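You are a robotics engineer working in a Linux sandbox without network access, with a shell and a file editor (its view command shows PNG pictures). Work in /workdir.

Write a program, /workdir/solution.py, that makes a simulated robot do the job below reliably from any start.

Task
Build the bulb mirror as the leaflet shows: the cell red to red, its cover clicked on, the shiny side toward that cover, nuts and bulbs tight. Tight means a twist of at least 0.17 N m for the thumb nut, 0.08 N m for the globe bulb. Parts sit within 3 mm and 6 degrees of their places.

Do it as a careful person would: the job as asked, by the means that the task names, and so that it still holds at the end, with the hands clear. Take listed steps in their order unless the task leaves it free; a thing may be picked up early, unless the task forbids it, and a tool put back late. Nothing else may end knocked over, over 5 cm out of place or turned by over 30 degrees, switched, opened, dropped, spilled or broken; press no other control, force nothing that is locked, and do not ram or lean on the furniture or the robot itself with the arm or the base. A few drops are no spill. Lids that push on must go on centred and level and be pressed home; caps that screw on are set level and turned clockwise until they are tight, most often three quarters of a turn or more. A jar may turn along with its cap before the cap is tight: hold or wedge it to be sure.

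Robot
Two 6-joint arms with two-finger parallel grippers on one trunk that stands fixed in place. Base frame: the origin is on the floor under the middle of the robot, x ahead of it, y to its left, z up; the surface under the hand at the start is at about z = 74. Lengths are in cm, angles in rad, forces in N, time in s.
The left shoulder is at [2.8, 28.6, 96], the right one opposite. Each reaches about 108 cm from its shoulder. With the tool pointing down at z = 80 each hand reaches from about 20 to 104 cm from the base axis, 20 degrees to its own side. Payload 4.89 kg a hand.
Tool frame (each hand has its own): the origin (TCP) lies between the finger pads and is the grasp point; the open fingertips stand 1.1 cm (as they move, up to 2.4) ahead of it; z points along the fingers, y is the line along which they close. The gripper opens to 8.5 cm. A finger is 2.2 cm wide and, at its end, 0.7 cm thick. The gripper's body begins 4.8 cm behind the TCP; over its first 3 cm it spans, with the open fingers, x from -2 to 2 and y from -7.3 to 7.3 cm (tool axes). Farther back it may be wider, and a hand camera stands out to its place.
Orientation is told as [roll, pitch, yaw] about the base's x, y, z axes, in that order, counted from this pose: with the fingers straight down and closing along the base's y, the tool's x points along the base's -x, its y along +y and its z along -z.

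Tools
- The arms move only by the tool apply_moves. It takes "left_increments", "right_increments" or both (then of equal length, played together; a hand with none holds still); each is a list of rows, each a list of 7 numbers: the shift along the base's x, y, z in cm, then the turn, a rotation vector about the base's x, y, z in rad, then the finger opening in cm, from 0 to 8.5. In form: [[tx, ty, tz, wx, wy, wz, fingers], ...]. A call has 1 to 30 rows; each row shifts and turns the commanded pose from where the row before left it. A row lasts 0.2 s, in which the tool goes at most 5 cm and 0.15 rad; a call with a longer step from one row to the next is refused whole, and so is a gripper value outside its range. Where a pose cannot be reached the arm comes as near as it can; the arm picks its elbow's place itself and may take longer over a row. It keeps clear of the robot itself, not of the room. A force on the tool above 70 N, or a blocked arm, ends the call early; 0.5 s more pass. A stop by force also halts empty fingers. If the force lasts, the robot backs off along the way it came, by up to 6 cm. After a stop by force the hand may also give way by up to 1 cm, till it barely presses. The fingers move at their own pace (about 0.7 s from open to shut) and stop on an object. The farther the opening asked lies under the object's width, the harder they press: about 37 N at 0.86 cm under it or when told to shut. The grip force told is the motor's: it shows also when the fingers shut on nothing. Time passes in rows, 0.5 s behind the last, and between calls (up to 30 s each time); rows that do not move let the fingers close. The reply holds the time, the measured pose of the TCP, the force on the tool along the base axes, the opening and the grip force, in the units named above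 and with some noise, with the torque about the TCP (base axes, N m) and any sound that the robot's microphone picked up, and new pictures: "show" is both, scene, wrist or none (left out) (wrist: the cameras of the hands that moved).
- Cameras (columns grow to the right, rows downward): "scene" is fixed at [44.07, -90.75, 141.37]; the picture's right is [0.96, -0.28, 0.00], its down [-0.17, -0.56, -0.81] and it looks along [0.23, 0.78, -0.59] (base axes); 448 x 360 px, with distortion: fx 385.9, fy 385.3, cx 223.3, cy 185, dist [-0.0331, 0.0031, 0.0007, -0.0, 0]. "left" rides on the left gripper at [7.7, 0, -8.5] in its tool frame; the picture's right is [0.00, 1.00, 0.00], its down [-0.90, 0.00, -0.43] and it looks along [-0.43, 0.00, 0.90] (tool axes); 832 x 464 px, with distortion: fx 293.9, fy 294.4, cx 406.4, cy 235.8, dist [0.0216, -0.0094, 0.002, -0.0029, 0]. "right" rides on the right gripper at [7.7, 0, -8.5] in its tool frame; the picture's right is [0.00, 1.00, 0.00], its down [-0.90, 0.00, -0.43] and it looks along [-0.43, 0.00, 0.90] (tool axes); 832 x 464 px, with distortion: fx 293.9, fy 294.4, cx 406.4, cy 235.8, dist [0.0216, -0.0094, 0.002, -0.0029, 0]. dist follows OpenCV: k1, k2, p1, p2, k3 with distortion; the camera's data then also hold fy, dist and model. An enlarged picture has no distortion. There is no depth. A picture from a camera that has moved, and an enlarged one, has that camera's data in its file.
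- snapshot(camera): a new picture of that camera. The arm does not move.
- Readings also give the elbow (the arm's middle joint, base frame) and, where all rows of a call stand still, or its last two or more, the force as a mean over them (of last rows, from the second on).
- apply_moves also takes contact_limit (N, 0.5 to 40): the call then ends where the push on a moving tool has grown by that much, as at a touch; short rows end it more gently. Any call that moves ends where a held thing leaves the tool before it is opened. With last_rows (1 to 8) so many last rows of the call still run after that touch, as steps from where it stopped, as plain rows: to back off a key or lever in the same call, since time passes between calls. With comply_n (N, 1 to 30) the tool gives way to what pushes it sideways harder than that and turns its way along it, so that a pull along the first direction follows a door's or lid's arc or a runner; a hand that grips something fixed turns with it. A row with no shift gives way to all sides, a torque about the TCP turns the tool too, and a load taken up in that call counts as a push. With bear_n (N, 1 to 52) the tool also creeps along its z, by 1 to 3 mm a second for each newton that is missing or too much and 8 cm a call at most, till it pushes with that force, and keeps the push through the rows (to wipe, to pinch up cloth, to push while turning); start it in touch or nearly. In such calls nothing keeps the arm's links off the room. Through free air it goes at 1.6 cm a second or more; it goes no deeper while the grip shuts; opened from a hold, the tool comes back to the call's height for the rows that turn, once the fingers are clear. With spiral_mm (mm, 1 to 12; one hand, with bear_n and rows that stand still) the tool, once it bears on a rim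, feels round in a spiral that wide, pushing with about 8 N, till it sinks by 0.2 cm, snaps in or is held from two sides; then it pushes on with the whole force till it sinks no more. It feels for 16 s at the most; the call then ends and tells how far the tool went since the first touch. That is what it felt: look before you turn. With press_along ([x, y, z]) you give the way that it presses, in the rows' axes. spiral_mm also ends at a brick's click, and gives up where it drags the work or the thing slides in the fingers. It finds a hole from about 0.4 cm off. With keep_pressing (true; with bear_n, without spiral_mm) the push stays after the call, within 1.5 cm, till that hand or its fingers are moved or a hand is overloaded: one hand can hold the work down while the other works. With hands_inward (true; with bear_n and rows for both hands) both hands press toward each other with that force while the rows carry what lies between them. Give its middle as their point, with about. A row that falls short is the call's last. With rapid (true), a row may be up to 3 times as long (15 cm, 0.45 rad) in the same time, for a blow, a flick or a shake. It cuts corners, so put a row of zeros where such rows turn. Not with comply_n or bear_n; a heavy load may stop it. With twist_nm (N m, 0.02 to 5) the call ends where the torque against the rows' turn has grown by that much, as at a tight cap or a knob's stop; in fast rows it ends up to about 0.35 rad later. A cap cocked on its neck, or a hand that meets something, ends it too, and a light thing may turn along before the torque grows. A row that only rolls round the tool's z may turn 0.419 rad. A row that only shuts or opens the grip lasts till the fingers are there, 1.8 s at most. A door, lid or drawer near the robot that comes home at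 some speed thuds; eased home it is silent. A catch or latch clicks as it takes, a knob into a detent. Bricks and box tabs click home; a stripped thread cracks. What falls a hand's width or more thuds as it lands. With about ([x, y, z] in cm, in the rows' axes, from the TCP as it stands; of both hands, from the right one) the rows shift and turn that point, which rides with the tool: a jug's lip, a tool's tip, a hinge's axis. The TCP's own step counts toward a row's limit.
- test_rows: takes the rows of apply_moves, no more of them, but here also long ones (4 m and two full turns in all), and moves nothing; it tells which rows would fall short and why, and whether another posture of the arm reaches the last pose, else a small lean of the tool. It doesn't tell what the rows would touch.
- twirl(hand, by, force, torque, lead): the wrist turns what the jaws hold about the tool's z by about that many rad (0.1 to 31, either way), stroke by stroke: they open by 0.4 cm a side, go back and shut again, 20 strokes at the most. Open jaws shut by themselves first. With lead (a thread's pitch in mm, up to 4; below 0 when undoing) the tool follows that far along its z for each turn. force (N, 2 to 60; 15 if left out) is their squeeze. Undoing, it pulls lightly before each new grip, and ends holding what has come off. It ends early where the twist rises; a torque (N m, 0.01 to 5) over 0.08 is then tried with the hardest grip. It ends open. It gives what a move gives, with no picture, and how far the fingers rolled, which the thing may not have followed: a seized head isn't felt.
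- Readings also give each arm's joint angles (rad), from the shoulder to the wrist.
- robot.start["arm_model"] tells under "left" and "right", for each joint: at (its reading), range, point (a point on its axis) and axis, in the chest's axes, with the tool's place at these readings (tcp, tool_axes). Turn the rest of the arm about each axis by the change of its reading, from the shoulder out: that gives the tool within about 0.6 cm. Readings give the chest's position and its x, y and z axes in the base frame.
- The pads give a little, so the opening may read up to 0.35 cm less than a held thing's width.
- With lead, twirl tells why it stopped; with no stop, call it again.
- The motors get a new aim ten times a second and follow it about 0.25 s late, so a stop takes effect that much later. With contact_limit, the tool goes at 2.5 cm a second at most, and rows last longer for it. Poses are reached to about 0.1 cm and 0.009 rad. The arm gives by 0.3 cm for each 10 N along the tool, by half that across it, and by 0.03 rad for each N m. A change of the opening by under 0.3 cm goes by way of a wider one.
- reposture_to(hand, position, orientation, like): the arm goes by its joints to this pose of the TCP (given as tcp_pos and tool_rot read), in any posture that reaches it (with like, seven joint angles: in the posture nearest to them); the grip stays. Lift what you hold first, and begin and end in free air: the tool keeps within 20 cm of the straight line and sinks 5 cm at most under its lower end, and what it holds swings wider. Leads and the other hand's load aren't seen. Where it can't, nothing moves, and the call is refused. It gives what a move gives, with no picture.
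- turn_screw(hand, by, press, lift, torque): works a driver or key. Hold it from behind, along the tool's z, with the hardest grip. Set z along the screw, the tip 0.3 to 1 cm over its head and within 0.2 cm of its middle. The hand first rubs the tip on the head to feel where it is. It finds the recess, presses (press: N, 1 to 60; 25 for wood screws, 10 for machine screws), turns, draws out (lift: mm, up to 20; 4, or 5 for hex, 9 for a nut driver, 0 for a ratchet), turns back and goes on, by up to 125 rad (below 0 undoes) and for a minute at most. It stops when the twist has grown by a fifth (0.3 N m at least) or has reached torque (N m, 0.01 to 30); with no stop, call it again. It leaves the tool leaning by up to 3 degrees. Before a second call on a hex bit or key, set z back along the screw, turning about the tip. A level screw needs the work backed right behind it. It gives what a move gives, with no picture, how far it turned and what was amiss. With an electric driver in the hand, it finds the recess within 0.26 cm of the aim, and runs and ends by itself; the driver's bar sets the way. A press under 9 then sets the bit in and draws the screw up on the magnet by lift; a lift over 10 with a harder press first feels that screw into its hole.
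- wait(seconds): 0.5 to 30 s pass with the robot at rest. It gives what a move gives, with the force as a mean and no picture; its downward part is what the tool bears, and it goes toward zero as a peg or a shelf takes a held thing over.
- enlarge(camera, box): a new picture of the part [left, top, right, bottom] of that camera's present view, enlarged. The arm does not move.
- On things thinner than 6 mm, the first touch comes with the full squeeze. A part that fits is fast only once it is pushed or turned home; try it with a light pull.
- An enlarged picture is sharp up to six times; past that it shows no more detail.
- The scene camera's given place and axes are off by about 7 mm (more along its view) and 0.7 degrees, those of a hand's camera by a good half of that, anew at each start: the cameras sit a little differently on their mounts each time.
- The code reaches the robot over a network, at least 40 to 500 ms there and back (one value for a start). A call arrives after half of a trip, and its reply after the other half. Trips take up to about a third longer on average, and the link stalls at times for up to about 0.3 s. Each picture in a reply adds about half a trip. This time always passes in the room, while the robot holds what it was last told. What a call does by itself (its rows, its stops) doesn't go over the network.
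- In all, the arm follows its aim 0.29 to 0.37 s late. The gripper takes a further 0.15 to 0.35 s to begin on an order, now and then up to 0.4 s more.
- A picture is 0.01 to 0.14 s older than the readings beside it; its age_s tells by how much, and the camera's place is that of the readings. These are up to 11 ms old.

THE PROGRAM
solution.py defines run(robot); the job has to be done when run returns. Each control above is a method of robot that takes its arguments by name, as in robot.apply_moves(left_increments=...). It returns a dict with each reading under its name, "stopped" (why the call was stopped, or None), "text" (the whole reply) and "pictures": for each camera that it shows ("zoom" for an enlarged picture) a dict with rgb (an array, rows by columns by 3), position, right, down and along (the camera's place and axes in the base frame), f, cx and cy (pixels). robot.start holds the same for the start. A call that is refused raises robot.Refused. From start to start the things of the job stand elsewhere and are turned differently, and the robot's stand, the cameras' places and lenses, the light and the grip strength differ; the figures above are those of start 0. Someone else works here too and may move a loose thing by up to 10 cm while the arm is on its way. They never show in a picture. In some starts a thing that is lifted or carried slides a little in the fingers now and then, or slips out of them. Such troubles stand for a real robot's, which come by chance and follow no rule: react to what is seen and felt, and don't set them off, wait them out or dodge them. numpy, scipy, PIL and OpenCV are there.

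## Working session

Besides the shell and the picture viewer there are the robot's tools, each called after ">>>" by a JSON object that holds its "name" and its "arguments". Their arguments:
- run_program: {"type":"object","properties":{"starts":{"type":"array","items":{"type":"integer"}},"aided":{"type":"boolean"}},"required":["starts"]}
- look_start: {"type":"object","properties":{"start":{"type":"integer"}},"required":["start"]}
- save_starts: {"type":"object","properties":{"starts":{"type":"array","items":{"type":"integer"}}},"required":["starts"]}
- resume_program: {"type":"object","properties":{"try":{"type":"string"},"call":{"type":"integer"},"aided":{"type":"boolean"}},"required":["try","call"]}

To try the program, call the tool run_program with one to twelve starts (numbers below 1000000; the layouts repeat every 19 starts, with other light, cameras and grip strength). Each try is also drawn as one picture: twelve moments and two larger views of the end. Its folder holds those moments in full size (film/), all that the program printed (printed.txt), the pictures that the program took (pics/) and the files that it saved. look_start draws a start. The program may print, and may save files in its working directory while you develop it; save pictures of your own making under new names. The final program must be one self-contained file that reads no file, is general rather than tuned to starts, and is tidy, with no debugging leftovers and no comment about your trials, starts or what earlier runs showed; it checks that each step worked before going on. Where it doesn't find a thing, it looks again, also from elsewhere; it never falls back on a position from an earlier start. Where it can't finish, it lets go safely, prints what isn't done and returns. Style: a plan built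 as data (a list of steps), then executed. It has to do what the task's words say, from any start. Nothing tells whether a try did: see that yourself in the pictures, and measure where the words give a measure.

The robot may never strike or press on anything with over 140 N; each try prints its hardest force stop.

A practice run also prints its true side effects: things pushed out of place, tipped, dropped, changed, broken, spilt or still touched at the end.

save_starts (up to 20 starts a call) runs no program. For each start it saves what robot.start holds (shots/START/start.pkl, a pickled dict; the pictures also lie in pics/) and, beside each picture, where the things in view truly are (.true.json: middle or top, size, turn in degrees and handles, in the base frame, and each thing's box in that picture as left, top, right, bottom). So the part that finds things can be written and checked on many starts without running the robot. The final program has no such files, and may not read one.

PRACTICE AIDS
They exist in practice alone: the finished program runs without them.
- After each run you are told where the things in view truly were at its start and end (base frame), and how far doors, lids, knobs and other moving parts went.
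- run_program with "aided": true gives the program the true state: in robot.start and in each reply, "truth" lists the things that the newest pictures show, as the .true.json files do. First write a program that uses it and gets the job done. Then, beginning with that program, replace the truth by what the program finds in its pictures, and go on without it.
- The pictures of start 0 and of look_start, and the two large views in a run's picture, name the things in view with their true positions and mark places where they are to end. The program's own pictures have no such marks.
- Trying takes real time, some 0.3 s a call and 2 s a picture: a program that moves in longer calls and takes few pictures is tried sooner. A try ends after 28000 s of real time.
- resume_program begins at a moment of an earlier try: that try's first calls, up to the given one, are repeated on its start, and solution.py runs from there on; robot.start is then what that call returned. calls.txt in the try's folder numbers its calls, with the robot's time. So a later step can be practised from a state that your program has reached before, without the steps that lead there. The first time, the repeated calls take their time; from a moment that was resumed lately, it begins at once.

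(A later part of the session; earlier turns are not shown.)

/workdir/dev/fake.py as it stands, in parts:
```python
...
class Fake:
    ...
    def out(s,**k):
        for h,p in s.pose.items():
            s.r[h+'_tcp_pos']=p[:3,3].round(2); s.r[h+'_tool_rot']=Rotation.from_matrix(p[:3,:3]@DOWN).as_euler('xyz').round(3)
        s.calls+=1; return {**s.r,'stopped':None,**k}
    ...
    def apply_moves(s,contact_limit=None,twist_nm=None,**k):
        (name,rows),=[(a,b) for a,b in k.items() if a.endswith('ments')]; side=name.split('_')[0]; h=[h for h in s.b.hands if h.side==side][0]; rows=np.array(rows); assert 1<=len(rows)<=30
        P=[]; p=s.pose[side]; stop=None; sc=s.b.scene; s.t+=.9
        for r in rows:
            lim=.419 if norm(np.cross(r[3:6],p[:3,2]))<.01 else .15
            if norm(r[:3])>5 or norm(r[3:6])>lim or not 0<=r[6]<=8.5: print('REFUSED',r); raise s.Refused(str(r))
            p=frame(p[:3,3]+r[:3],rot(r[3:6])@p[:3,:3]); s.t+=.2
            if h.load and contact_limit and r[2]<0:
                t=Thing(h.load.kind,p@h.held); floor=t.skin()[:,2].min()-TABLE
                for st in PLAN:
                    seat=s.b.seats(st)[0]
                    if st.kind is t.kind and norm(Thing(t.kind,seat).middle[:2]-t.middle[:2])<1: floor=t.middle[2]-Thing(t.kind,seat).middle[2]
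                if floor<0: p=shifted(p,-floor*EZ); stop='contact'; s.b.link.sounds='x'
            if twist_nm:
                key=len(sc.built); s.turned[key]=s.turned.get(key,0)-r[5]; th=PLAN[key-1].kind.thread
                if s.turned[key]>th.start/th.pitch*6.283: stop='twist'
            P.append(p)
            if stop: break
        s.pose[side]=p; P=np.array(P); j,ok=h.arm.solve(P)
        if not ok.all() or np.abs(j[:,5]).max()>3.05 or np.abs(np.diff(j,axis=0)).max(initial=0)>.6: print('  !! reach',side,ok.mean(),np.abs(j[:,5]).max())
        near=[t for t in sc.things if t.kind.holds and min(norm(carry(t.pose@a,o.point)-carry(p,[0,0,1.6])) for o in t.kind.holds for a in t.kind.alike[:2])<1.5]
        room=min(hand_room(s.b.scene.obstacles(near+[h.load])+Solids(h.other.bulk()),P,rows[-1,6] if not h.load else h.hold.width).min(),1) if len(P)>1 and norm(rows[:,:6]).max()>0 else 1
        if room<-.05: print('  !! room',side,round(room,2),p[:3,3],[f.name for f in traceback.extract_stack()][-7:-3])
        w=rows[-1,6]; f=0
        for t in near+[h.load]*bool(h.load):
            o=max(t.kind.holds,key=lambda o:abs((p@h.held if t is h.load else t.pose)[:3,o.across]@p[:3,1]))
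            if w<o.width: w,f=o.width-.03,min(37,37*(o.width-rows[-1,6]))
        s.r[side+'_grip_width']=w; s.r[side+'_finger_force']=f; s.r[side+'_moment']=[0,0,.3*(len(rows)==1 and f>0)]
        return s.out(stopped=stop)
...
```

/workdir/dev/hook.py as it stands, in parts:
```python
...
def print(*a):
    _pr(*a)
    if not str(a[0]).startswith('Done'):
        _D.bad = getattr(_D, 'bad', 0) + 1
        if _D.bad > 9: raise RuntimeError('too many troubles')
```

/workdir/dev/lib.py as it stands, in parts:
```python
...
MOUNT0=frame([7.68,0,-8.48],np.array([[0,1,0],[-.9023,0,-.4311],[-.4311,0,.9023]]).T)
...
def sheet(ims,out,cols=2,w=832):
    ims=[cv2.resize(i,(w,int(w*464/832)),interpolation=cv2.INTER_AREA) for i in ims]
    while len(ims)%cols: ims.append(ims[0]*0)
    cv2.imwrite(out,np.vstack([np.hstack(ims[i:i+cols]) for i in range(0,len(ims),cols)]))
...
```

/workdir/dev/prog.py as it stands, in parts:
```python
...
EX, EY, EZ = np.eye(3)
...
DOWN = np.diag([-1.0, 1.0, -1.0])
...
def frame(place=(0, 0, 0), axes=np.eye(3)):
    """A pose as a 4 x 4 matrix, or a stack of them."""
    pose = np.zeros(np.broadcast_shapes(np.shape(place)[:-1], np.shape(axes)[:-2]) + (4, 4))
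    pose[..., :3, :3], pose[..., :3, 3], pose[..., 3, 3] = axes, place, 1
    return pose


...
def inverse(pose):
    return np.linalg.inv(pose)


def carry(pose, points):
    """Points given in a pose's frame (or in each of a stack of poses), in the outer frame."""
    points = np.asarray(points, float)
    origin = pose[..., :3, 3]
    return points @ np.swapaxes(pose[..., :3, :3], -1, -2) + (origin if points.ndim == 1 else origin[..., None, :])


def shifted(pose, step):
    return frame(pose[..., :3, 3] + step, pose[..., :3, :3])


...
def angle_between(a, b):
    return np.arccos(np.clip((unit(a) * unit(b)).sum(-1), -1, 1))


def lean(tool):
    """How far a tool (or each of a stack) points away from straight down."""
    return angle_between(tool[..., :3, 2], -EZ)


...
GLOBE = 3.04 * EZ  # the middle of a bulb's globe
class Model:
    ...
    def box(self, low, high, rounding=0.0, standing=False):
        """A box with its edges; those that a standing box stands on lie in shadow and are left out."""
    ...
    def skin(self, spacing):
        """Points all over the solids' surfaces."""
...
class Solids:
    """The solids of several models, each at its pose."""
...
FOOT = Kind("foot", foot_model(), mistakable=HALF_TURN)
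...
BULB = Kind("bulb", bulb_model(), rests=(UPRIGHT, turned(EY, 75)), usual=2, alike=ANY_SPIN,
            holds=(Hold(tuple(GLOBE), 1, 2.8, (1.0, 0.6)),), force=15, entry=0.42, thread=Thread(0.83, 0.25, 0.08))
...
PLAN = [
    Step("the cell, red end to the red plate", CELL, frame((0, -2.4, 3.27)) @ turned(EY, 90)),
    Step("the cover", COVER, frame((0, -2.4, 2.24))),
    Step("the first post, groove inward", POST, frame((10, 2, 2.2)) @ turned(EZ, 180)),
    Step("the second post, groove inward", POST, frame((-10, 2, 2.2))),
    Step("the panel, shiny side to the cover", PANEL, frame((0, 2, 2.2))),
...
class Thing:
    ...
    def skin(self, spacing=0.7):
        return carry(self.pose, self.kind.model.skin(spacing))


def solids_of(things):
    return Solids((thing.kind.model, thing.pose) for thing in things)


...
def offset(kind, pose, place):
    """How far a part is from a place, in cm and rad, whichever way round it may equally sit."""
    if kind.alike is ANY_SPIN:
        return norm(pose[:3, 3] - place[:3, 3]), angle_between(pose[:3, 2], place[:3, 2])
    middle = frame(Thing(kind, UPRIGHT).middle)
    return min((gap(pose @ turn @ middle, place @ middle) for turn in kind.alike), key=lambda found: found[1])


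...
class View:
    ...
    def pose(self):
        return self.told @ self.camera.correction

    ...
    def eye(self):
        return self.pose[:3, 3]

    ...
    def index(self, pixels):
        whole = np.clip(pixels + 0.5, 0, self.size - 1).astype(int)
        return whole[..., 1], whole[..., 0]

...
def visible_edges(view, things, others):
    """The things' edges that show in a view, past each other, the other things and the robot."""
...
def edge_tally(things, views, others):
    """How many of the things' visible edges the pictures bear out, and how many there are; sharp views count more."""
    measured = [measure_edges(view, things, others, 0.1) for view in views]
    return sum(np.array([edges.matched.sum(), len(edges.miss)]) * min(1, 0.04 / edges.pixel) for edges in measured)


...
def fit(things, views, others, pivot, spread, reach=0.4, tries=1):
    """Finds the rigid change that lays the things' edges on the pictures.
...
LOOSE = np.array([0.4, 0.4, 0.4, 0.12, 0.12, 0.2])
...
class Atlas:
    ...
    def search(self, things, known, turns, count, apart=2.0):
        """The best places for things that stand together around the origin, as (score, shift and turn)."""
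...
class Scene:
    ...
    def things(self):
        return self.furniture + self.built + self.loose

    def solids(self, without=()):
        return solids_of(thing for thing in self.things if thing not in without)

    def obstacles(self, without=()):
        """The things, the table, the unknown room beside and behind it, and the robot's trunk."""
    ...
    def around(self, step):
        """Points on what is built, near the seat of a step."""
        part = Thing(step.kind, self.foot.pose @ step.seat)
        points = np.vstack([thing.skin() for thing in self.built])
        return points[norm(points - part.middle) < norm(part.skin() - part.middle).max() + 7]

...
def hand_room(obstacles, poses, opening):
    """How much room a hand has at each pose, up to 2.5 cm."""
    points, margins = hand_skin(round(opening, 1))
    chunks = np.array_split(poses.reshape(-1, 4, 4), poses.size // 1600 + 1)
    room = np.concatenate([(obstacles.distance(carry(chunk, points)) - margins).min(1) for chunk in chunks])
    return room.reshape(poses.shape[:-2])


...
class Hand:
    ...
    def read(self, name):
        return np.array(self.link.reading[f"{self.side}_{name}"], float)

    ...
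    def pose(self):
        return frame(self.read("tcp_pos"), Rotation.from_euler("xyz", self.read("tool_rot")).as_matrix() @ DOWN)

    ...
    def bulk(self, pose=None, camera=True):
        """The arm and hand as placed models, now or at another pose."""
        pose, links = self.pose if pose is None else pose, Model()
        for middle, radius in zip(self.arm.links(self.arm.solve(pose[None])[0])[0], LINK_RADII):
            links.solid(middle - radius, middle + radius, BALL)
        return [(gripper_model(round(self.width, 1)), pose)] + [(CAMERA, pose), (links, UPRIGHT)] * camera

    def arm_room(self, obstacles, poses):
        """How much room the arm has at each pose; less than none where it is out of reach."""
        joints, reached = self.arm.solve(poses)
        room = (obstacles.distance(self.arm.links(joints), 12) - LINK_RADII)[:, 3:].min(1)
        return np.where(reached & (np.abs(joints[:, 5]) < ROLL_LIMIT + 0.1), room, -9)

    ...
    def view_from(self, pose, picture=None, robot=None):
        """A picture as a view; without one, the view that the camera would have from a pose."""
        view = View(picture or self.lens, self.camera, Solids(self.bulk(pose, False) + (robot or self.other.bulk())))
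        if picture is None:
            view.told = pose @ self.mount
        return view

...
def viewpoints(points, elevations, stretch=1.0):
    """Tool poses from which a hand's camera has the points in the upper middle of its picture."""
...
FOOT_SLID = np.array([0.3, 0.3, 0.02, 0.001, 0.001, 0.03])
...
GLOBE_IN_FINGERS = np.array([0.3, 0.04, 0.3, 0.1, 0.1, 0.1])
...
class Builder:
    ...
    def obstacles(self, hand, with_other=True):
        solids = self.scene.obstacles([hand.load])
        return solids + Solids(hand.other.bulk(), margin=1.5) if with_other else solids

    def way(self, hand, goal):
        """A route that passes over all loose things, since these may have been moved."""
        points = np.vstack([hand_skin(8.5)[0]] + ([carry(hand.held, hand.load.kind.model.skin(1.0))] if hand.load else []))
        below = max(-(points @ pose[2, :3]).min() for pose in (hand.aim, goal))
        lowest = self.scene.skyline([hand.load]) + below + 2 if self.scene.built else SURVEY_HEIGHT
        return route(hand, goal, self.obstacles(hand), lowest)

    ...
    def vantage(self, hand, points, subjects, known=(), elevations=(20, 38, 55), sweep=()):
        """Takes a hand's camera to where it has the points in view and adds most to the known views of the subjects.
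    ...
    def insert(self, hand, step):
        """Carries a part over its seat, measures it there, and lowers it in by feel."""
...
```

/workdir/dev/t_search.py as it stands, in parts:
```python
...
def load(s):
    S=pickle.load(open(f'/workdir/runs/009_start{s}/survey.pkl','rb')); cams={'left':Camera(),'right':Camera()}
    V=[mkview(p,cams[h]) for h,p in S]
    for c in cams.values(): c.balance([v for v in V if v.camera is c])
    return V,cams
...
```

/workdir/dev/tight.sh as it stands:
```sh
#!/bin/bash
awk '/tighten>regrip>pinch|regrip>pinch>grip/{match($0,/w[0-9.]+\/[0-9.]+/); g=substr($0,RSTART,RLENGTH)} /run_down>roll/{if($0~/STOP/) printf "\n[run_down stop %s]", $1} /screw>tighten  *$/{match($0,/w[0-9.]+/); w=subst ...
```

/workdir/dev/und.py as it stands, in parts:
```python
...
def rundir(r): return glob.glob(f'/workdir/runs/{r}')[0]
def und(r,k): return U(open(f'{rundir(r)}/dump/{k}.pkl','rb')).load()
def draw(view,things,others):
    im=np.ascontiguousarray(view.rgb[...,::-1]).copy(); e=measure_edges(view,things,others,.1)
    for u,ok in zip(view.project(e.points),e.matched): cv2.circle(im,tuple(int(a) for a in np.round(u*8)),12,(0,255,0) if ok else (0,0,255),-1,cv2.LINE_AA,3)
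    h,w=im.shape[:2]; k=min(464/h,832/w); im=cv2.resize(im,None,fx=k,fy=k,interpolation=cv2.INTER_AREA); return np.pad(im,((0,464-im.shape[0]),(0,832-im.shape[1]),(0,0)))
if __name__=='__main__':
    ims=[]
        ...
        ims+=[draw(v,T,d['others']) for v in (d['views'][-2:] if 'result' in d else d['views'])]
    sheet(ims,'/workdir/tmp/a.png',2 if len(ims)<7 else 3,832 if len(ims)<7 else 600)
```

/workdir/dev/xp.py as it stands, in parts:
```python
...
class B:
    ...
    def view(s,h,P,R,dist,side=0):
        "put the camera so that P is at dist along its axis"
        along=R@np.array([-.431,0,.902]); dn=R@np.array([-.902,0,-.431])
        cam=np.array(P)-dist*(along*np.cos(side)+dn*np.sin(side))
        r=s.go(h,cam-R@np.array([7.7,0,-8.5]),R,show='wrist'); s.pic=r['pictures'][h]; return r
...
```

```bash
cd /workdir/dev; export OMP_NUM_THREADS=1 OPENBLAS_NUM_THREADS=1; cat > t_bulb.py <<'E'
from und import *
import copy
R='016_start22'
def redo(v,box0,n,box):
    s0=v.size[0]/(box0[2]-box0[0]); w=copy.copy(v); w.cache={}; w.rgb=cv2.imread(f'{rundir(R)}/dump/v{n}.png')[...,::-1]; w.size=np.array(w.rgb.shape[1::-1])
    s=w.size[0]/(box[2]-box[0]); w.focal=v.focal/s0*s; w.centre=((v.centre+.5)/s0+box0[:2]-np.array(box[:2]))*s-.5; return w
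d=und(R,113); r,l=d['views']
A=[redo(l,[286,91,552,315],570,[334,232,473,347]),redo(r,[251,329,390,433],571,[230,385,368,463])]
B=[redo(l,[286,91,552,315],573,[334,230,473,339]),redo(r,[251,329,390,433],574,[232,385,370,463])]
others=solids_of(d['things'])
if __name__=='__main__':
    tool=l.told@inverse(MOUNT0); print(tool[:3,3])
    part=Thing(BULB,frame(tool[:3,3]+[0,0,-4.42])); ims=[]
    for V in (A,B):
        for spread in (GLOBE_IN_FINGERS,GLOBE_IN_FINGERS*[1,1,1,.2,.2,.2]):
            for tries in (1,4):
                res=fit([part],V,others,frame(carry(part.pose,GLOBE),tool[:3,:3]),spread,.4,tries); p=res.change@part.pose
                print(tries,spread[3],f'e{res.edges:.2f}({res.shown:.0f}) c{res.colour:.2f}',carry(p,GLOBE)-carry(part.pose,GLOBE),np.degrees(p[:2,2]),[np.round(edge_tally([Thing(BULB,p)],[v],others)) for v in V])
            if V is A: ims+=[draw(v,[Thing(BULB,p)],others) for v in V]
    sheet(ims,'/workdir/tmp/a.png')
E
python t_bulb.py
```

```text
[53.93 -9.35 97.58]
1 0.1 e0.47(12) c0.50 [-0.2   0.03 -0.16] [-0. -0.] [array([ 7, 12]), array([0., 0.])]
4 0.1 e0.47(12) c0.50 [-0.2   0.03 -0.16] [-0. -0.] [array([ 7, 12]), array([0., 0.])]
1 0.020000000000000004 e0.47(12) c0.50 [-0.2   0.03 -0.16] [-0. -0.] [array([ 7, 12]), array([0., 0.])]
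4 0.020000000000000004 e0.47(12) c0.50 [-0.2   0.03 -0.16] [-0. -0.] [array([ 7, 12]), array([0., 0.])]
1 0.1 e0.41(14) c0.17 [-0.18  0.11 -0.12] [-0.  0.] [array([ 7, 14]), array([0., 0.])]
4 0.1 e0.47(14) c0.17 [-0.24  0.14 -0.04] [-0. -0.] [array([ 8, 14]), array([0., 0.])]
1 0.020000000000000004 e0.41(14) c0.17 [-0.18  0.11 -0.12] [-0.  0.] [array([ 7, 14]), array([0., 0.])]
4 0.020000000000000004 e0.47(14) c0.17 [-0.24  0.14 -0.05] [ 0. -0.] [array([ 8, 14]), array([0., 0.])]
```

View /workdir/tmp/a.png

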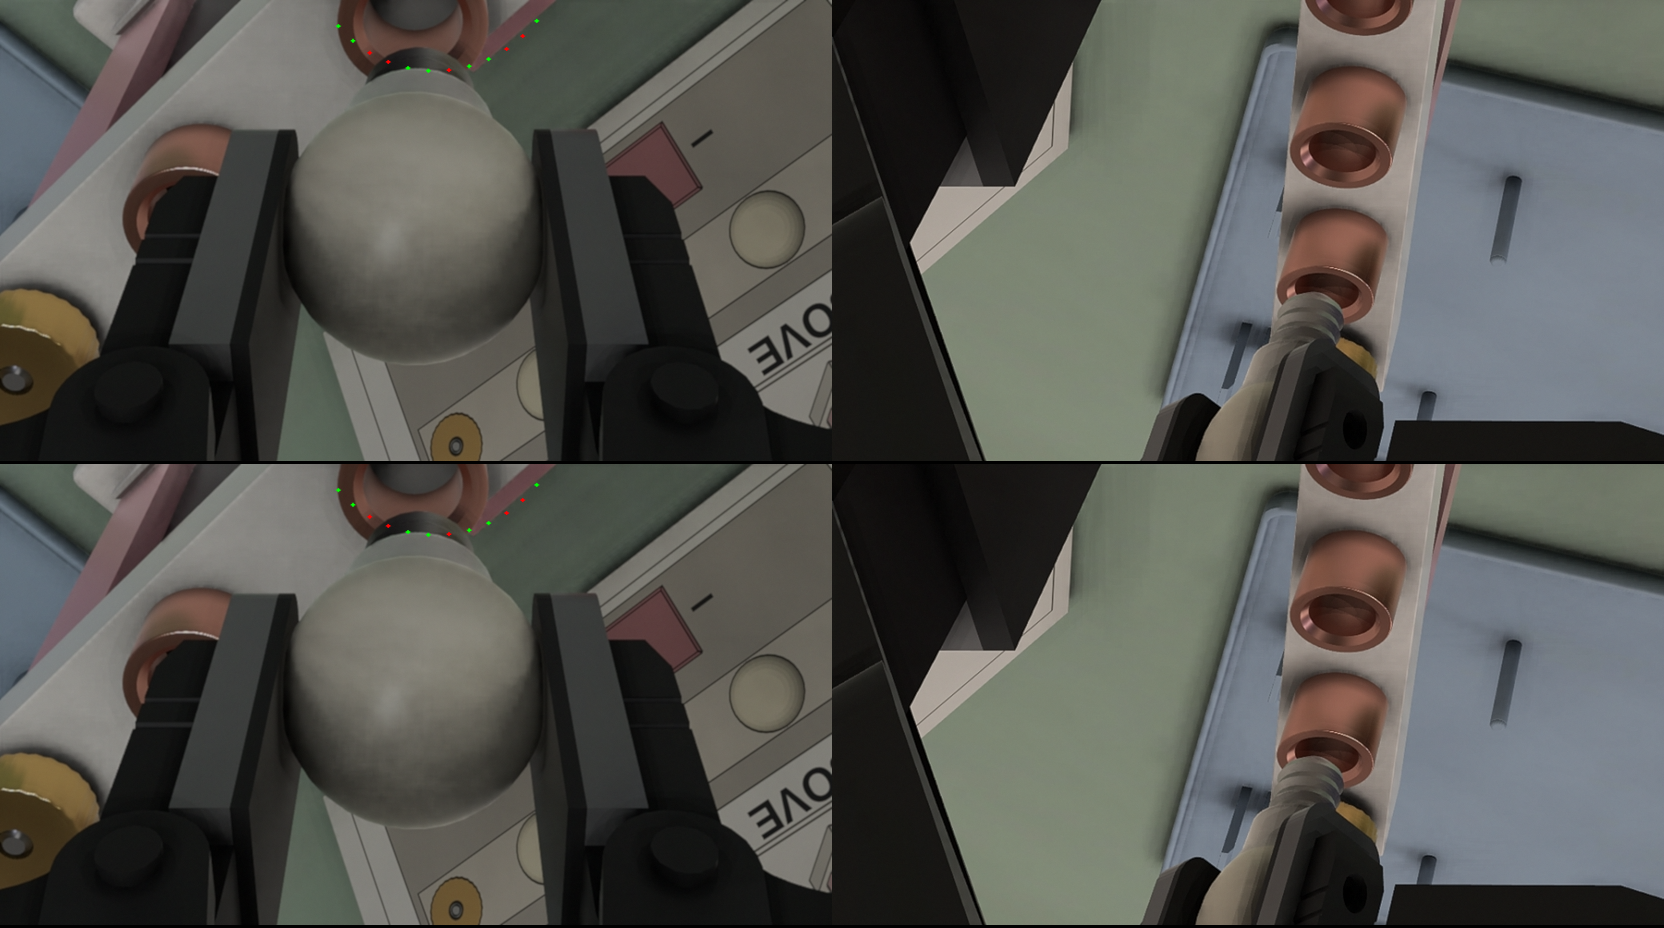

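```bash
cd /workdir/dev; export OMP_NUM_THREADS=1 OPENBLAS_NUM_THREADS=1; python - <<'E'
s=open('t_bulb.py').read()
i=s.index('def redo'); j=s.index('d=und')
s=s[:i]+'''def redo(v,box0,n,box):
    sc=lambda b:min(832/(b[2]-b[0]),464/(b[3]-b[1])); mid=lambda b:np.array([b[0]+b[2],b[1]+b[3]])/2
    w=copy.copy(v); w.cache={}; w.rgb=cv2.imread(f'{rundir(R)}/dump/v{n}.png')[...,::-1]; w.size=np.array(w.rgb.shape[1::-1])
    def m(b):
        h=np.array([416,232])/sc(b); return np.clip(mid(b),h,np.array([832,464])-h)
    w.focal=v.focal/sc(box0)*sc(box); w.centre=((v.centre+.5-[416,232])/sc(box0)+m(box0)-m(box))*sc(box)+[416,232]-.5; return w
'''+s[j:]
open('t_bulb.py','w').write(s)
E
python t_bulb.py; python -c "
from und import *
d=und('016_start22',113)
for v in d['views']: print(v.size,v.focal,v.centre)
d=und('016_start22',114)
for v in d['views']: print(v.size,v.focal,v.centre)
"
```

```text
[53.93 -9.35 97.58]
1 0.1 e0.74(47) c0.74 [-0.23  0.22  0.02] [-3.61  5.35] [array([37, 47]), array([0., 0.])]
4 0.1 e0.74(47) c0.74 [-0.23  0.22  0.02] [-3.61  5.35] [array([37, 47]), array([0., 0.])]
1 0.020000000000000004 e0.76(46) c0.74 [-0.21  0.19 -0.02] [-3.45  4.46] [array([37, 46]), array([0., 0.])]
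4 0.020000000000000004 e0.92(50) c0.75 [-0.23  0.21  0.02] [-0.51 -0.58] [array([49, 50]), array([0., 0.])]
1 0.1 e0.78(47) c0.87 [-0.23  0.21  0.02] [-4.09  4.8 ] [array([39, 47]), array([0., 0.])]
4 0.1 e0.78(47) c0.87 [-0.23  0.21  0.02] [-4.09  4.8 ] [array([39, 47]), array([0., 0.])]
1 0.020000000000000004 e0.73(48) c0.87 [-0.21  0.19 -0.02] [-3.78  3.61] [array([37, 48]), array([0., 0.])]
4 0.020000000000000004 e0.74(47) c0.87 [-0.21  0.2  -0.01] [-3.71  4.07] [array([37, 47]), array([0., 0.])]
[832 461] [1319.2 1319.2] [ 795.4 -412.8]
[832 461] [606.8 606.8] [388.5 297.4]
[832 461] [1318.1 1318.1] [ 794.7 -416.7]
[832 461] [612.2 612.2] [399.7 287.7]
```

View /workdir/tmp/a.png

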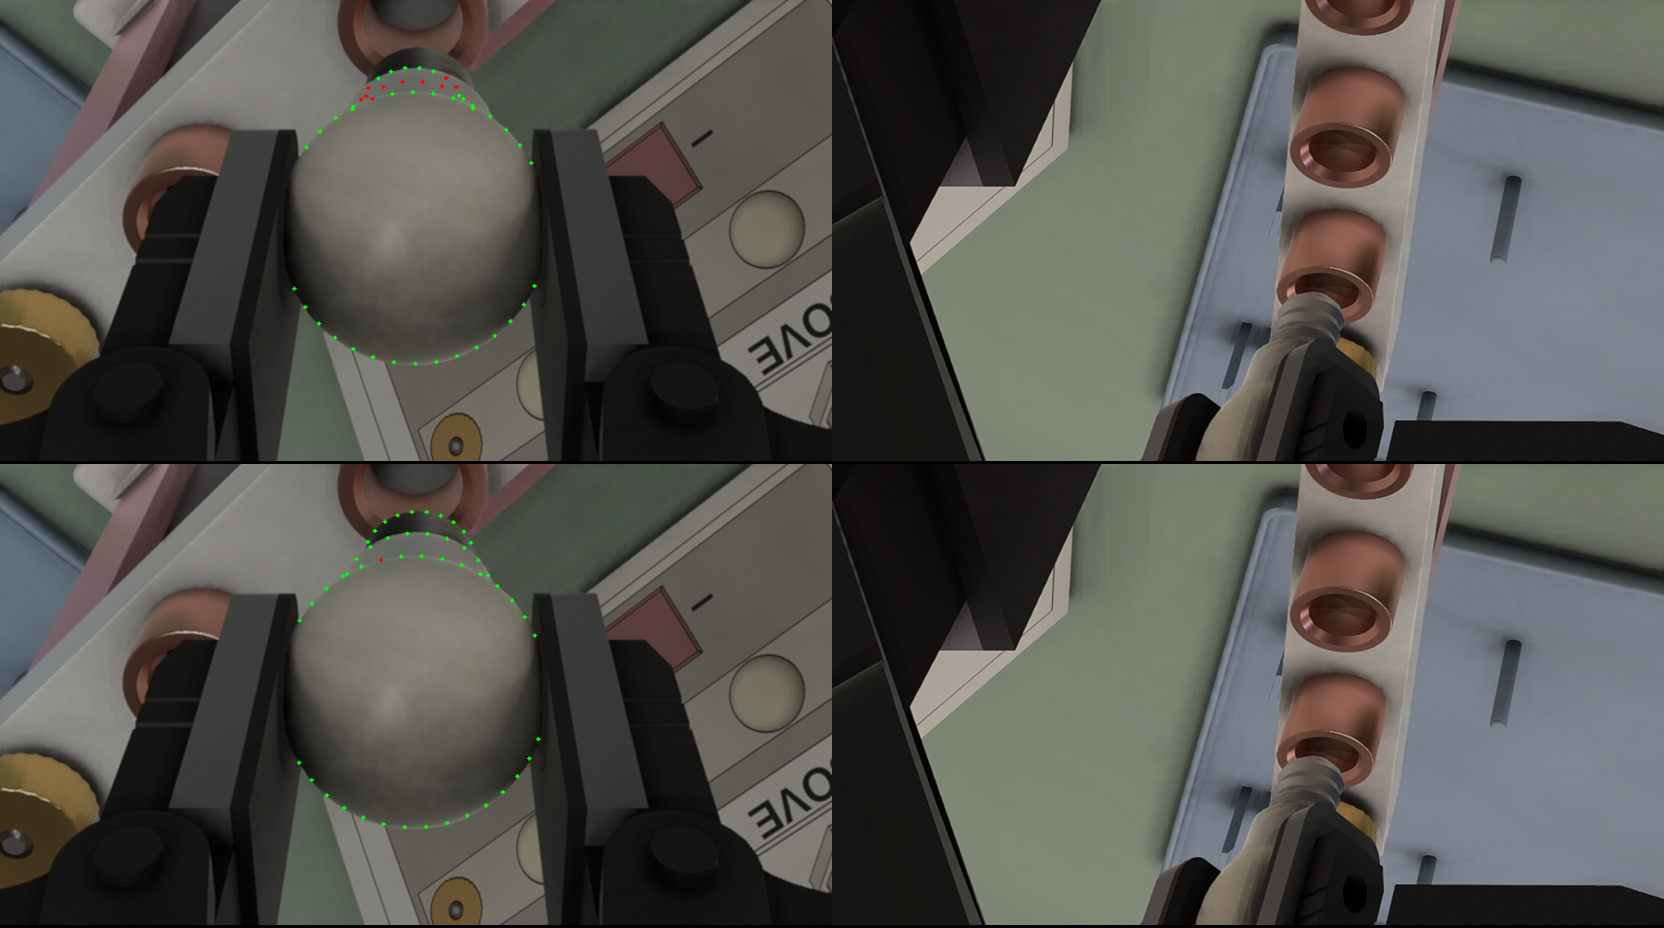

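```bash
cd /workdir/dev; export OMP_NUM_THREADS=1 OPENBLAS_NUM_THREADS=1; cat t_way.py; cat > t_vant.py <<'E'
from t_bulb import *
class Rb:
    Refused=Exception
    start=pickle.load(open('/workdir/shots/3/start.pkl','rb'))
def builder(R,k,poses,widths):
    d=und(R,k); b=Builder(Rb); S=b.scene; S.low,S.high=d['low'],d['high']; T=d['things']; i=[t.kind for t in T].index(FOOT)
    S.furniture=T[:i]; rest=T[i:]; S.built=[t for t in rest if t.kind is FOOT or any(s.kind is t.kind and offset(t.kind,t.pose,T[i].pose@s.seat)[0]<.3 for s in PLAN)]; S.loose=[t for t in rest if t not in S.built]
    for h,p,w in zip(b.hands,poses,widths):
        b.link.reading[h.side+'_tcp_pos']=p[:3,3]; b.link.reading[h.side+'_tool_rot']=Rotation.from_matrix(p[:3,:3]@DOWN).as_euler('xyz'); b.link.reading[h.side+'_grip_width']=w; h.aim=p
    return b,d['part']
if __name__=='__main__':
    b,part=builder(R,111,[l.told@inverse(MOUNT0),r.told@inverse(MOUNT0)],[2.76,8.5]); hand,w=b.hands
    part.pose=frame(hand.aim[:3,3]+[-.2,.2,-4.4]); hand.load=part; hand.held=inverse(hand.aim)@part.pose; step=PLAN[8]
    def travel(h,p): print('go',p[:3,3],lean(p))
    b.travel=travel; way=b.way
    def way2(h,p):
        o=way(h,p); v=h.view_from(p); print('way',p[:3,3],o is not None,len(visible_edges(v,[part],b.scene.solids([part]))[0]),np.degrees(angle_between(v.eye-part.middle,EZ)).round()); return o
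    b.way=way2; kn=cur.knowledge; L=[]
    def k2(view,things,others,spread):
        o=kn(view,things,others,spread); L.append((view.eye,things[0].kind.name,o,len(visible_edges(view,things,others)[0]))); return o
    cur.knowledge=k2
    b.vantage(w,np.vstack([part.skin(),b.scene.around(step)]),[([part],LOOSE),(b.scene.built,FOOT_SLID)],A[:1],sweep=shifted(hand.aim,np.linspace(0,-3.2,3)[:,None]*EZ))
    P=[x for x in L if x[1]=='bulb']; F=[x for x in L if x[1]=='foot']; ld=lambda m:np.linalg.slogdet(np.eye(6)+m)[1]
    for p,f in list(zip(P,F))[1:]: print(p[0],p[3],f[3],round(ld(P[0][2]+p[2])-ld(P[0][2]),1),round(ld(F[0][2]+f[2])-ld(F[0][2]),1))
E
python t_vant.py
```

```text
from fake import *
TR=Builder.travel
def travel(b,hand,goal):
    try: return TR(b,hand,goal)
    except Trouble as t:
        if 'free way' in str(t):
            print('  NOWAY',hand.side,[f.name for f in traceback.extract_stack()][-7:-1],'from',hand.aim[:3,3],hand.aim[:3,2],'to',goal[:3,3],goal[:3,2],'other',hand.other.aim[:3,3],hand.other.aim[:3,2])
            P=np.stack([hand.aim,goal])
            for n,o in (('scene',b.obstacles(hand,False)),('all',b.obstacles(hand))): print('   ',n,hand_room(o,P,hand.width),hand.arm_room(o,P),hand.arm.solve(P))
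            pickle.dump((hand.side,hand.aim,goal,hand.other.aim),open('/workdir/tmp/noway.pkl','wb'))
            os._exit(0)
        raise
Builder.travel=travel
test(int(sys.argv[1]))
[ 49.77 -49.31 116.22] 0 321 0.0 5.5
```

```bash
cd /workdir/dev; export OMP_NUM_THREADS=1 OPENBLAS_NUM_THREADS=1; cat > /tmp/x.py <<'E'
import sys; sys.path.insert(0,'/workdir/dev')
from t_vant import *
b,part=builder(R,111,[l.told@inverse(MOUNT0),r.told@inverse(MOUNT0)],[2.76,8.5]); hand,w=b.hands
part.pose=frame(hand.aim[:3,3]+[-.2,.2,-4.4]); hand.load=part; hand.held=inverse(hand.aim)@part.pose; step=PLAN[8]
points=np.vstack([part.skin(),b.scene.around(step)]); print(points.min(0),points.max(0), hand.aim[:3,0], b.scene.low,b.scene.high)
for t in b.scene.things: print(t.kind.name,t.middle,end='; ')
print()
o=b.scene.obstacles(); oo=Solids(hand.bulk(),margin=2)
for st in (1,1.35):
  P=viewpoints(points,(38,55,70),st)
  for p,a,c,d_,e in zip(P,hand_room(o,P,8.5),w.arm_room(o,P),hand_room(oo,P,8.5),w.arm_room(oo,P)):
    if min(a,c)>0: print(st,p[:3,3],round(lean(p),2),np.array([a,c,d_,e]),len(visible_edges(w.view_from(p),[part],b.scene.solids([part]))[0]))
E
python /tmp/x.py
```

```text
[ 52.33 -18.68  82.71] [55.44 -0.42 97.62] [-0.71  0.71  0.01] [ 30. -72.] [109.  56.]
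leaflet [68.19 -4.68 78.58]; bulb tray [ 48.44 -35.88  74.5 ]; frame tray [49.25 22.14 74.5 ]; foot [56.64 -9.15 76.57]; cell [58.32 -9.44 77.27]; cover [58.32 -9.54 77.59]; post [53.89  0.35 81.7 ]; post [ 53.94 -19.45  81.7 ]; panel [53.92 -9.55 82.7 ]; light bar [53.92 -9.55 89.07]; nut [53.89  0.45 89.77]; nut [ 53.94 -19.55  89.77]; bulb [ 64.13 -41.9   76.43]; bulb [53.73 -9.15 95.56]; bulb [ 78.05 -35.71  76.4 ]; 
1 [ 49.16  -9.55 103.55] 0.33 [ 2.55  4.5  -5.   -6.3 ] 40
1 [ 49.44 -11.17 103.55] 0.33 [ 2.55  4.5  -4.33 -4.5 ] 29
1 [ 50.26 -12.59 103.55] 0.33 [ 2.55  4.5  -4.3  -2.5 ] 0
1 [ 51.52 -13.64 103.55] 0.33 [ 2.55  4.5  -4.32 -2.5 ] 0
1 [ 53.07 -14.2  103.55] 0.33 [ 2.55  4.5  -4.36 -2.5 ] 25
1 [ 54.71 -14.2  103.55] 0.33 [ 2.55  4.5  -4.41 -2.5 ] 40
1 [ 56.25 -13.64 103.55] 0.33 [ 2.55  4.5  -4.47 -2.5 ] 58
1 [ 57.51 -12.59 103.55] 0.33 [ 2.55  4.5  -4.53 -3.5 ] 66
1 [ 58.33 -11.17 103.55] 0.33 [ 2.55  4.5  -4.58 -4.3 ] 48
1 [ 58.61  -9.55 103.55] 0.33 [ 2.55  4.5  -4.62 -6.3 ] 34
1 [ 57.51  -6.51 103.55] 0.33 [ 2.55  4.5  -4.63 -6.3 ] 0
1 [ 56.25  -5.45 103.55] 0.33 [ 2.55  4.5  -4.64 -6.3 ] 13
1 [ 54.71  -4.89 103.55] 0.33 [ 2.55  4.5  -4.85 -8.3 ] 33
1 [ 53.07  -4.89 103.55] 0.33 [  2.55   4.5   -5.17 -10.5 ] 46
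1 [ 51.52  -5.45 103.55] 0.33 [  2.55   4.5   -5.92 -10.5 ] 57
1 [ 50.26  -6.51 103.55] 0.33 [  2.55   4.5   -6.26 -10.5 ] 64
1 [ 49.44  -7.93 103.55] 0.33 [ 2.55  4.5  -6.05 -8.5 ] 56
1 [ 45.45  -9.55 101.58] 0.63 [ 2.55  3.7  -1.86  0.5 ] 58
1 [ 45.96 -12.43 101.58] 0.63 [ 2.55  3.7  -0.96  3.5 ] 51
1 [ 47.43 -14.97 101.58] 0.63 [ 2.55  4.5  -0.64  3.5 ] 34
1 [ 49.67 -16.85 101.58] 0.63 [ 2.55  4.5  -1.17  3.5 ] 28
1 [ 52.42 -17.85 101.58] 0.63 [ 2.55  4.5  -0.96  3.5 ] 50
1 [ 55.35 -17.85 101.58] 0.63 [ 2.55  4.5  -0.98  4.5 ] 56
1 [ 58.1  -16.85 101.58] 0.63 [2.55 4.5  0.45 4.5 ] 72
1 [ 60.35 -14.97 101.58] 0.63 [2.55 4.5  0.86 2.7 ] 75
1 [ 61.81 -12.43 101.58] 0.63 [2.55 4.5  0.25 1.7 ] 61
1 [ 62.32  -9.55 101.58] 0.63 [ 2.55  4.5  -1.41  0.7 ] 52
1 [ 60.35  -4.13 101.58] 0.63 [ 2.55  3.   -0.98 -6.  ] 21
1 [ 58.1   -2.24 101.58] 0.63 [ 2.55  3.   -1.41 -8.  ] 49
1 [ 55.35  -1.24 101.58] 0.63 [  2.55   4.5   -2.8  -10.3 ] 52
1 [ 52.42  -1.24 101.58] 0.63 [  2.55   4.5   -2.92 -11.3 ] 62
1 [ 49.67  -2.24 101.58] 0.63 [  2.55   4.5   -2.55 -11.  ] 72
1 [ 47.43  -4.13 101.58] 0.63 [ 2.55  4.5  -2.23 -4.  ] 73
1 [ 45.96  -6.66 101.58] 0.63 [ 2.55  4.5  -2.12 -1.5 ] 65
1 [ 45.38 -16.68  99.01] 0.89 [2.55 0.7  1.36 4.5 ] 58
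1 [ 48.34 -19.16  99.01] 0.89 [2.55 4.5  1.64 4.5 ] 54
1 [ 51.96 -20.48  99.01] 0.89 [2.55 4.5  1.59 4.5 ] 63
1 [ 55.81 -20.48  99.01] 0.89 [2.55 4.5  1.61 4.5 ] 66
1 [ 59.44 -19.16  99.01] 0.89 [2.55 4.5  2.55 4.5 ] 73
1 [ 62.39 -16.68  99.01] 0.89 [2.55 4.5  2.55 4.5 ] 75
1 [ 64.32 -13.35  99.01] 0.89 [0.21 4.5  2.55 4.5 ] 69
1 [51.96  1.38 99.01] 0.89 [  2.55   4.     1.15 -12.  ] 69
1 [48.34  0.07 99.01] 0.89 [ 2.55  4.5   1.08 -7.  ] 76
1 [45.38 -2.41 99.01] 0.89 [ 2.55  2.7   1.24 -1.  ] 75
1.35 [ 43.99  -9.55 110.17] 0.33 [ 2.55  4.5  -5.02 -3.5 ] 38
1.35 [ 44.58 -12.93 110.17] 0.33 [ 2.55  4.5  -2.94 -0.5 ] 26
1.35 [ 46.3  -15.91 110.17] 0.33 [ 2.55  4.5  -1.31  1.5 ] 0
1.35 [ 48.94 -18.12 110.17] 0.33 [ 2.55  4.5  -0.96  1.5 ] 0
1.35 [ 52.17 -19.3  110.17] 0.33 [ 2.55  4.5  -1.01  1.5 ] 21
1.35 [ 55.61 -19.3  110.17] 0.33 [ 2.55  4.5  -1.08  1.5 ] 38
1.35 [ 58.84 -18.12 110.17] 0.33 [ 2.55  4.5  -1.15  1.5 ] 58
1.35 [ 61.47 -15.91 110.17] 0.33 [ 2.55  4.5  -1.21  1.5 ] 62
1.35 [ 63.19 -12.93 110.17] 0.33 [ 2.55  4.5  -1.26  1.5 ] 44
1.35 [ 63.79  -9.55 110.17] 0.33 [ 2.55  4.5  -1.29  1.5 ] 31
1.35 [ 61.47  -3.18 110.17] 0.33 [ 2.55  4.5  -2.78  0.5 ] 0
1.35 [ 58.84  -0.97 110.17] 0.33 [ 2.55  4.5  -5.86 -4.5 ] 9
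1.35 [ 55.61   0.2  110.17] 0.33 [ 2.55  4.5  -8.12 -7.5 ] 32
1.35 [ 52.17   0.2  110.17] 0.33 [ 2.55  4.5  -7.98 -8.5 ] 46
1.35 [ 48.94  -0.97 110.17] 0.33 [ 2.55  4.5  -7.78 -7.5 ] 52
1.35 [ 46.3   -3.18 110.17] 0.33 [ 2.55  4.5  -8.28 -6.5 ] 46
1.35 [ 44.58  -6.16 110.17] 0.33 [ 2.55  4.5  -7.36 -5.5 ] 53
1.35 [ 38.57  -9.55 106.4 ] 0.63 [2.55 4.5  1.83 4.5 ] 58
1.35 [ 39.5  -14.79 106.4 ] 0.63 [2.55 3.7  2.55 4.5 ] 49
1.35 [ 42.15 -19.39 106.4 ] 0.63 [2.55 4.5  2.55 4.5 ] 29
1.35 [ 46.23 -22.81 106.4 ] 0.63 [2.55 4.5  2.55 4.5 ] 24
1.35 [ 51.23 -24.63 106.4 ] 0.63 [2.55 4.5  2.55 4.5 ] 46
1.35 [ 56.55 -24.63 106.4 ] 0.63 [2.55 4.5  2.55 4.5 ] 53
1.35 [ 61.54 -22.81 106.4 ] 0.63 [2.55 4.5  2.55 4.5 ] 71
1.35 [ 65.62 -19.39 106.4 ] 0.63 [2.55 4.5  2.55 4.5 ] 73
1.35 [ 68.28 -14.79 106.4 ] 0.63 [2.55 4.5  2.55 4.5 ] 59
1.35 [ 51.23   5.53 106.4 ] 0.63 [  2.55   4.5   -5.33 -10.3 ] 60
1.35 [ 46.23   3.71 106.4 ] 0.63 [  2.55   4.5   -4.63 -12.3 ] 73
1.35 [ 42.15   0.3  106.4 ] 0.63 [ 2.55  4.5  -0.74 -3.3 ] 73
1.35 [ 39.5   -4.31 106.4 ] 0.63 [ 2.55  4.5  -0.28  2.5 ] 65
1.35 [ 44.39 -26.   101.88] 0.89 [2.55 4.5  2.55 4.5 ] 52
1.35 [ 50.59 -28.25 101.88] 0.89 [2.55 4.5  2.55 4.5 ] 62
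1.35 [ 57.18 -28.25 101.88] 0.89 [2.55 4.5  2.55 4.5 ] 64
1.35 [ 63.38 -26.   101.88] 0.89 [2.55 4.5  2.55 4.5 ] 67
1.35 [ 68.44 -21.76 101.88] 0.89 [1.67 4.5  2.55 4.5 ] 75
1.35 [ 44.39   6.9  101.88] 0.89 [ 2.55  4.5   2.55 -6.3 ] 74
1.35 [ 39.34   2.66 101.88] 0.89 [2.55 2.7  2.55 0.7 ] 75
```

```bash
cd /workdir; for r in 015_start32 016_start20 016_start22 016_start23 016_start24; do echo "== $r"; dev/tight.sh $r | cut -c1-330; done
```

```text
== 015_start32
 ### Done: the panel, shiny side to the cover. ### Done: the light bar.
[run_down stop 379]
   ### Done: the first nut.
[run_down stop 466]
  
   ### Done: the second nut.
[run_down stop 563]0*.15 0*.13 0*.16 0*.12 0*.18 
   ### Done: the middle bulb.
[run_down stop 648]
   ### Done: the second bulb.
[run_down stop 710]
   ### Done: the third bulb.
== 016_start20
 ### Done: the light bar.
[run_down stop 354]
  6 12 13 17 16 11 6 0 5 18 20 10*2 10*2 14*3 15*3 14*4 12*5 16*6 20 19*4 13*4 13*5 12*3 13*2 10*2 16 15 10 6 -2 14*4 14*6 OK(0.205,w2.58/30.6) ### Done: the first nut.
[run_down stop 510]
  7 12 12 18 9*2 4*3 10*3 15*4 16*5 12*6 18*6 10*4 13*5 13*4 21*3 16*3 20 6*2 17 8 3 -10 14*6 17*6 OK(0.205,w2.39/30.0) ### Done: the second nut.
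[run_down stop 642]
  11 10*2 12*3 11*4 10*4 12*6 OK(0.150,w2.78/14.2) ### Done: the middle bulb.
[run_down stop 722]
  8 10 12*2 8*5 10*4 9*2 9*6 OK(0.150,w2.76/14.0) ### Done: the second bulb.
[run_down stop 804]
  7*2 12*2 11*2 10 12*3 13*6 OK(0.150,w2.74/14.0) ### Done: the third bulb.
== 016_start22
 ### Done: the light bar.
[run_down stop 337]
  3 10 7 13 16 10 18 18 10*2 12*2 12*3 13*4 13*4 14*5 14*6 13*6 14*6 OK(0.240,w2.52/40.6)
[run_down stop 419]
  21*6 OK(0.240,w2.41/41.0) ### Done: the first nut.
[run_down stop 518]
  8 11 9 17 20 15*2 6*2 9*4 12*5 14*6 18*6 OK(0.240,w2.46/40.8) ### Done: the second nut.
[run_down stop 670]
  10 10 13*2 12*4 10*4 23*6 OK(0.150,w2.73/21.7) ### Done: the middle bulb.
[run_down stop 759]
  9 11*2 10*3 12*4 11*4 24*6 OK(0.150,w2.75/18.7) ### Done: the second bulb.
== 016_start23

[run_down stop 316]
  4 5 16 9 8 1 3 17 20 7*2 13*2 12*2 12*2 15*2 17*2 13*2 10*2 15*2 16 6*2 4 7 3 16 12*4 13*3 13*4 14*3 11*2 14*2 15*2 15*2 14 12 10 5 -5 7 11*4 12*4 12*2 12*3 13*3 8 9*2 
  8 4 -1 14 8*5 12*5 14*5 12*3 11*3 13*2 13*2 13 16 8 9 0 2 9 9*6 13*3 12*4 12*3 14*3 15*2 18*2 11*2 13 13 8 7 6 -5 6*5 11*4 11*3 11*2 11*2 15*2 16 11 13 8 4 0 16*2 13*6 OK(0.205,w2.6/20.2) ### Done: the first nut.
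[run_down stop 585]
  7 12 13 10 18 20 12*2 12*2 14*2 16*2 12*2 20 10*2 19 16 11 12 5 4 -2 10*3 8*3 8*4 9*3 14*3 9*3 12*2 16 15 15 5 7 1 -1 7*3 13*4 12*3 17*2 11*2 13*2 10*2 16 11 8 6 3 -6 11*5 
  10*2 13*2 15 15 10 9 7 3 -3 15*2 16*5 13*4 14*3 12*3 12*2 13*2 14 16 13 12 12 7 1 -4 11*4 12*4 11*3 13*4 11*3 16 14*2 11 11 2 2 -7 9*3 8*5 14*4 11*4 10*3 16*2 7*2 9*2 15 14 9 7 7 1 -6 
  12*4 12*2 10*3 14*2 16*2 16 2*2 10 9 -3 -7 20*6 OK(0.205,w2.38/20.7) ### Done: the second nut.
[run_down stop 865]
  9 11 10*3 12*2 18*6 OK(0.150,w2.76/20.5) ### Done: the middle bulb.
[run_down stop 945]
  10*2 12*2 7*2 9*5 14*6 OK(0.150,w2.77/20.2) ### Done: the second bulb.
[run_down stop 1022]
  11*3 8*2 10 11*2 20*6 OK(0.150,w2.77/20.5) ### Done: the third bulb.
== 016_start24
 ### Done: the light bar.
[run_down stop 356]
  6 12 15 14 19 17 12*2 12*2 11*4 10*4 14*5 13*5 15*3 13*5 16*3 18*2 17*3 16 19 14 12 3 2 0 12*6 OK(0.205,w2.39/28.3) ### Done: the first nut.
[run_down stop 496]
  11 12 12 15 14 11 11 6 -2 13 15 10*2 9*2 8*3 15*4 13*5 15*4 13*4 16*4 18*3 11*4 11*3 12*2 16 16 10 2 -1 9 14*6 14*6 OK(0.205,w2.6/28.8) ### Done: the second nut.
[run_down stop 627]
  11 11 11 12*4 10*4 10*3 12*6 OK(0.150,w2.76/14.0) ### Done: the middle bulb.
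[run_down stop 712]
  9 8 12*2 13*2 6*2 13*2 10*6 16*6 OK(0.150,w2.76/13.3) ### Done: the second bulb.
[run_down stop 798]
  11 10*3 13*2 11*4 11*4 12*6 OK(0.150,w2.74/13.6) ### Done: the third bulb.
```

```bash
cd /workdir; python - <<'E'
import re,numpy as np
for r in ['016_start20','016_start22','016_start23','016_start24']:
    seq=[];print('==',r)
    for l in open(f'runs/{r}/log.txt'):
        if re.search(r' 1r .*screw>tighten +$',l):
            seq.append(float(re.search(r'M\[[^,]*,[^,]*, ([^\]]*)\]',l)[1]))
        elif seq and ('regrip' in l or 'Done' in l or 'grip' in l):
            m=np.convolve([0]*3+seq,np.ones(4)/4,'valid')
            print(' '.join(f'{100*x:.0f}' for x in seq[:34]),'| mean4 max',m.max().round(2),' first>=.23:',np.argmax(m>=.23) if (m>=.23).any() else None,' >=.21:',np.argmax(m>=.21) if (m>=.21).any() else None); seq=[]
E
```

```text
== 016_start20
6 12 13 17 16 11 6 0 5 18 20 27 30 38 33 39 48 44 20 37 34 34 26 22 20 16 15 10 6 -2 27 44 | mean4 max 0.41  first>=.23: 12  >=.21: 12
7 12 12 18 21 31 36 39 40 46 47 38 36 35 31 33 20 21 17 8 3 -10 32 49 | mean4 max 0.43  first>=.23: 6  >=.21: 6
11 12 18 14 14 24 | mean4 max 0.18  first>=.23: None  >=.21: None
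8 10 13 17 14 15 17 | mean4 max 0.16  first>=.23: None  >=.21: None
13 13 14 10 16 22 | mean4 max 0.16  first>=.23: None  >=.21: None
== 016_start22
3 10 7 13 16 10 18 18 25 28 33 39 39 35 49 50 52 | mean4 max 0.46  first>=.23: 10  >=.21: 9
63 | mean4 max 0.16  first>=.23: None  >=.21: None
8 11 9 17 20 24 32 39 42 44 47 | mean4 max 0.43  first>=.23: 6  >=.21: 6
10 10 13 13 15 31 | mean4 max 0.18  first>=.23: None  >=.21: None
9 15 14 16 15 31 | mean4 max 0.19  first>=.23: None  >=.21: None
== 016_start23
4 5 16 9 8 1 3 17 20 21 31 32 28 29 25 23 24 22 16 17 4 7 3 16 31 27 29 27 21 23 19 19 14 12 | mean4 max 0.3  first>=.23: 11  >=.21: 10
8 4 -1 14 32 35 32 20 25 21 18 13 16 8 9 0 2 9 33 24 28 28 24 19 18 18 13 13 8 7 6 -5 32 29 | mean4 max 0.3  first>=.23: 6  >=.21: 6
7 12 13 10 18 20 23 25 24 27 24 20 21 19 16 11 12 5 4 -2 32 28 34 27 25 23 21 16 15 15 5 7 1 -1 | mean4 max 0.3  first>=.23: 8  >=.21: 7
20 19 15 15 10 9 7 3 -3 21 32 29 26 24 22 19 14 16 13 12 12 7 1 -4 30 34 26 25 23 16 21 11 11 2 | mean4 max 0.29  first>=.23: 12  >=.21: 12
28 19 23 22 18 16 18 10 9 -3 -7 34 | mean4 max 0.23  first>=.23: 3  >=.21: 3
9 11 18 13 31 | mean4 max 0.18  first>=.23: None  >=.21: None
14 13 13 21 31 | mean4 max 0.2  first>=.23: None  >=.21: None
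14 14 10 14 28 | mean4 max 0.16  first>=.23: None  >=.21: None
== 016_start24
6 12 15 14 19 17 30 25 36 38 46 42 34 33 30 26 29 16 19 14 12 3 2 0 44 | mean4 max 0.4  first>=.23: 8  >=.21: 7
11 12 12 15 14 11 11 6 -2 13 15 27 24 32 36 43 42 35 36 32 25 27 24 16 16 10 2 -1 9 36 42 | mean4 max 0.39  first>=.23: 13  >=.21: 13
11 11 11 16 18 16 22 | mean4 max 0.18  first>=.23: None  >=.21: None
9 8 13 13 16 12 13 20 | mean4 max 0.15  first>=.23: None  >=.21: None
11 15 12 17 18 21 | mean4 max 0.17  first>=.23: None  >=.21: None
```

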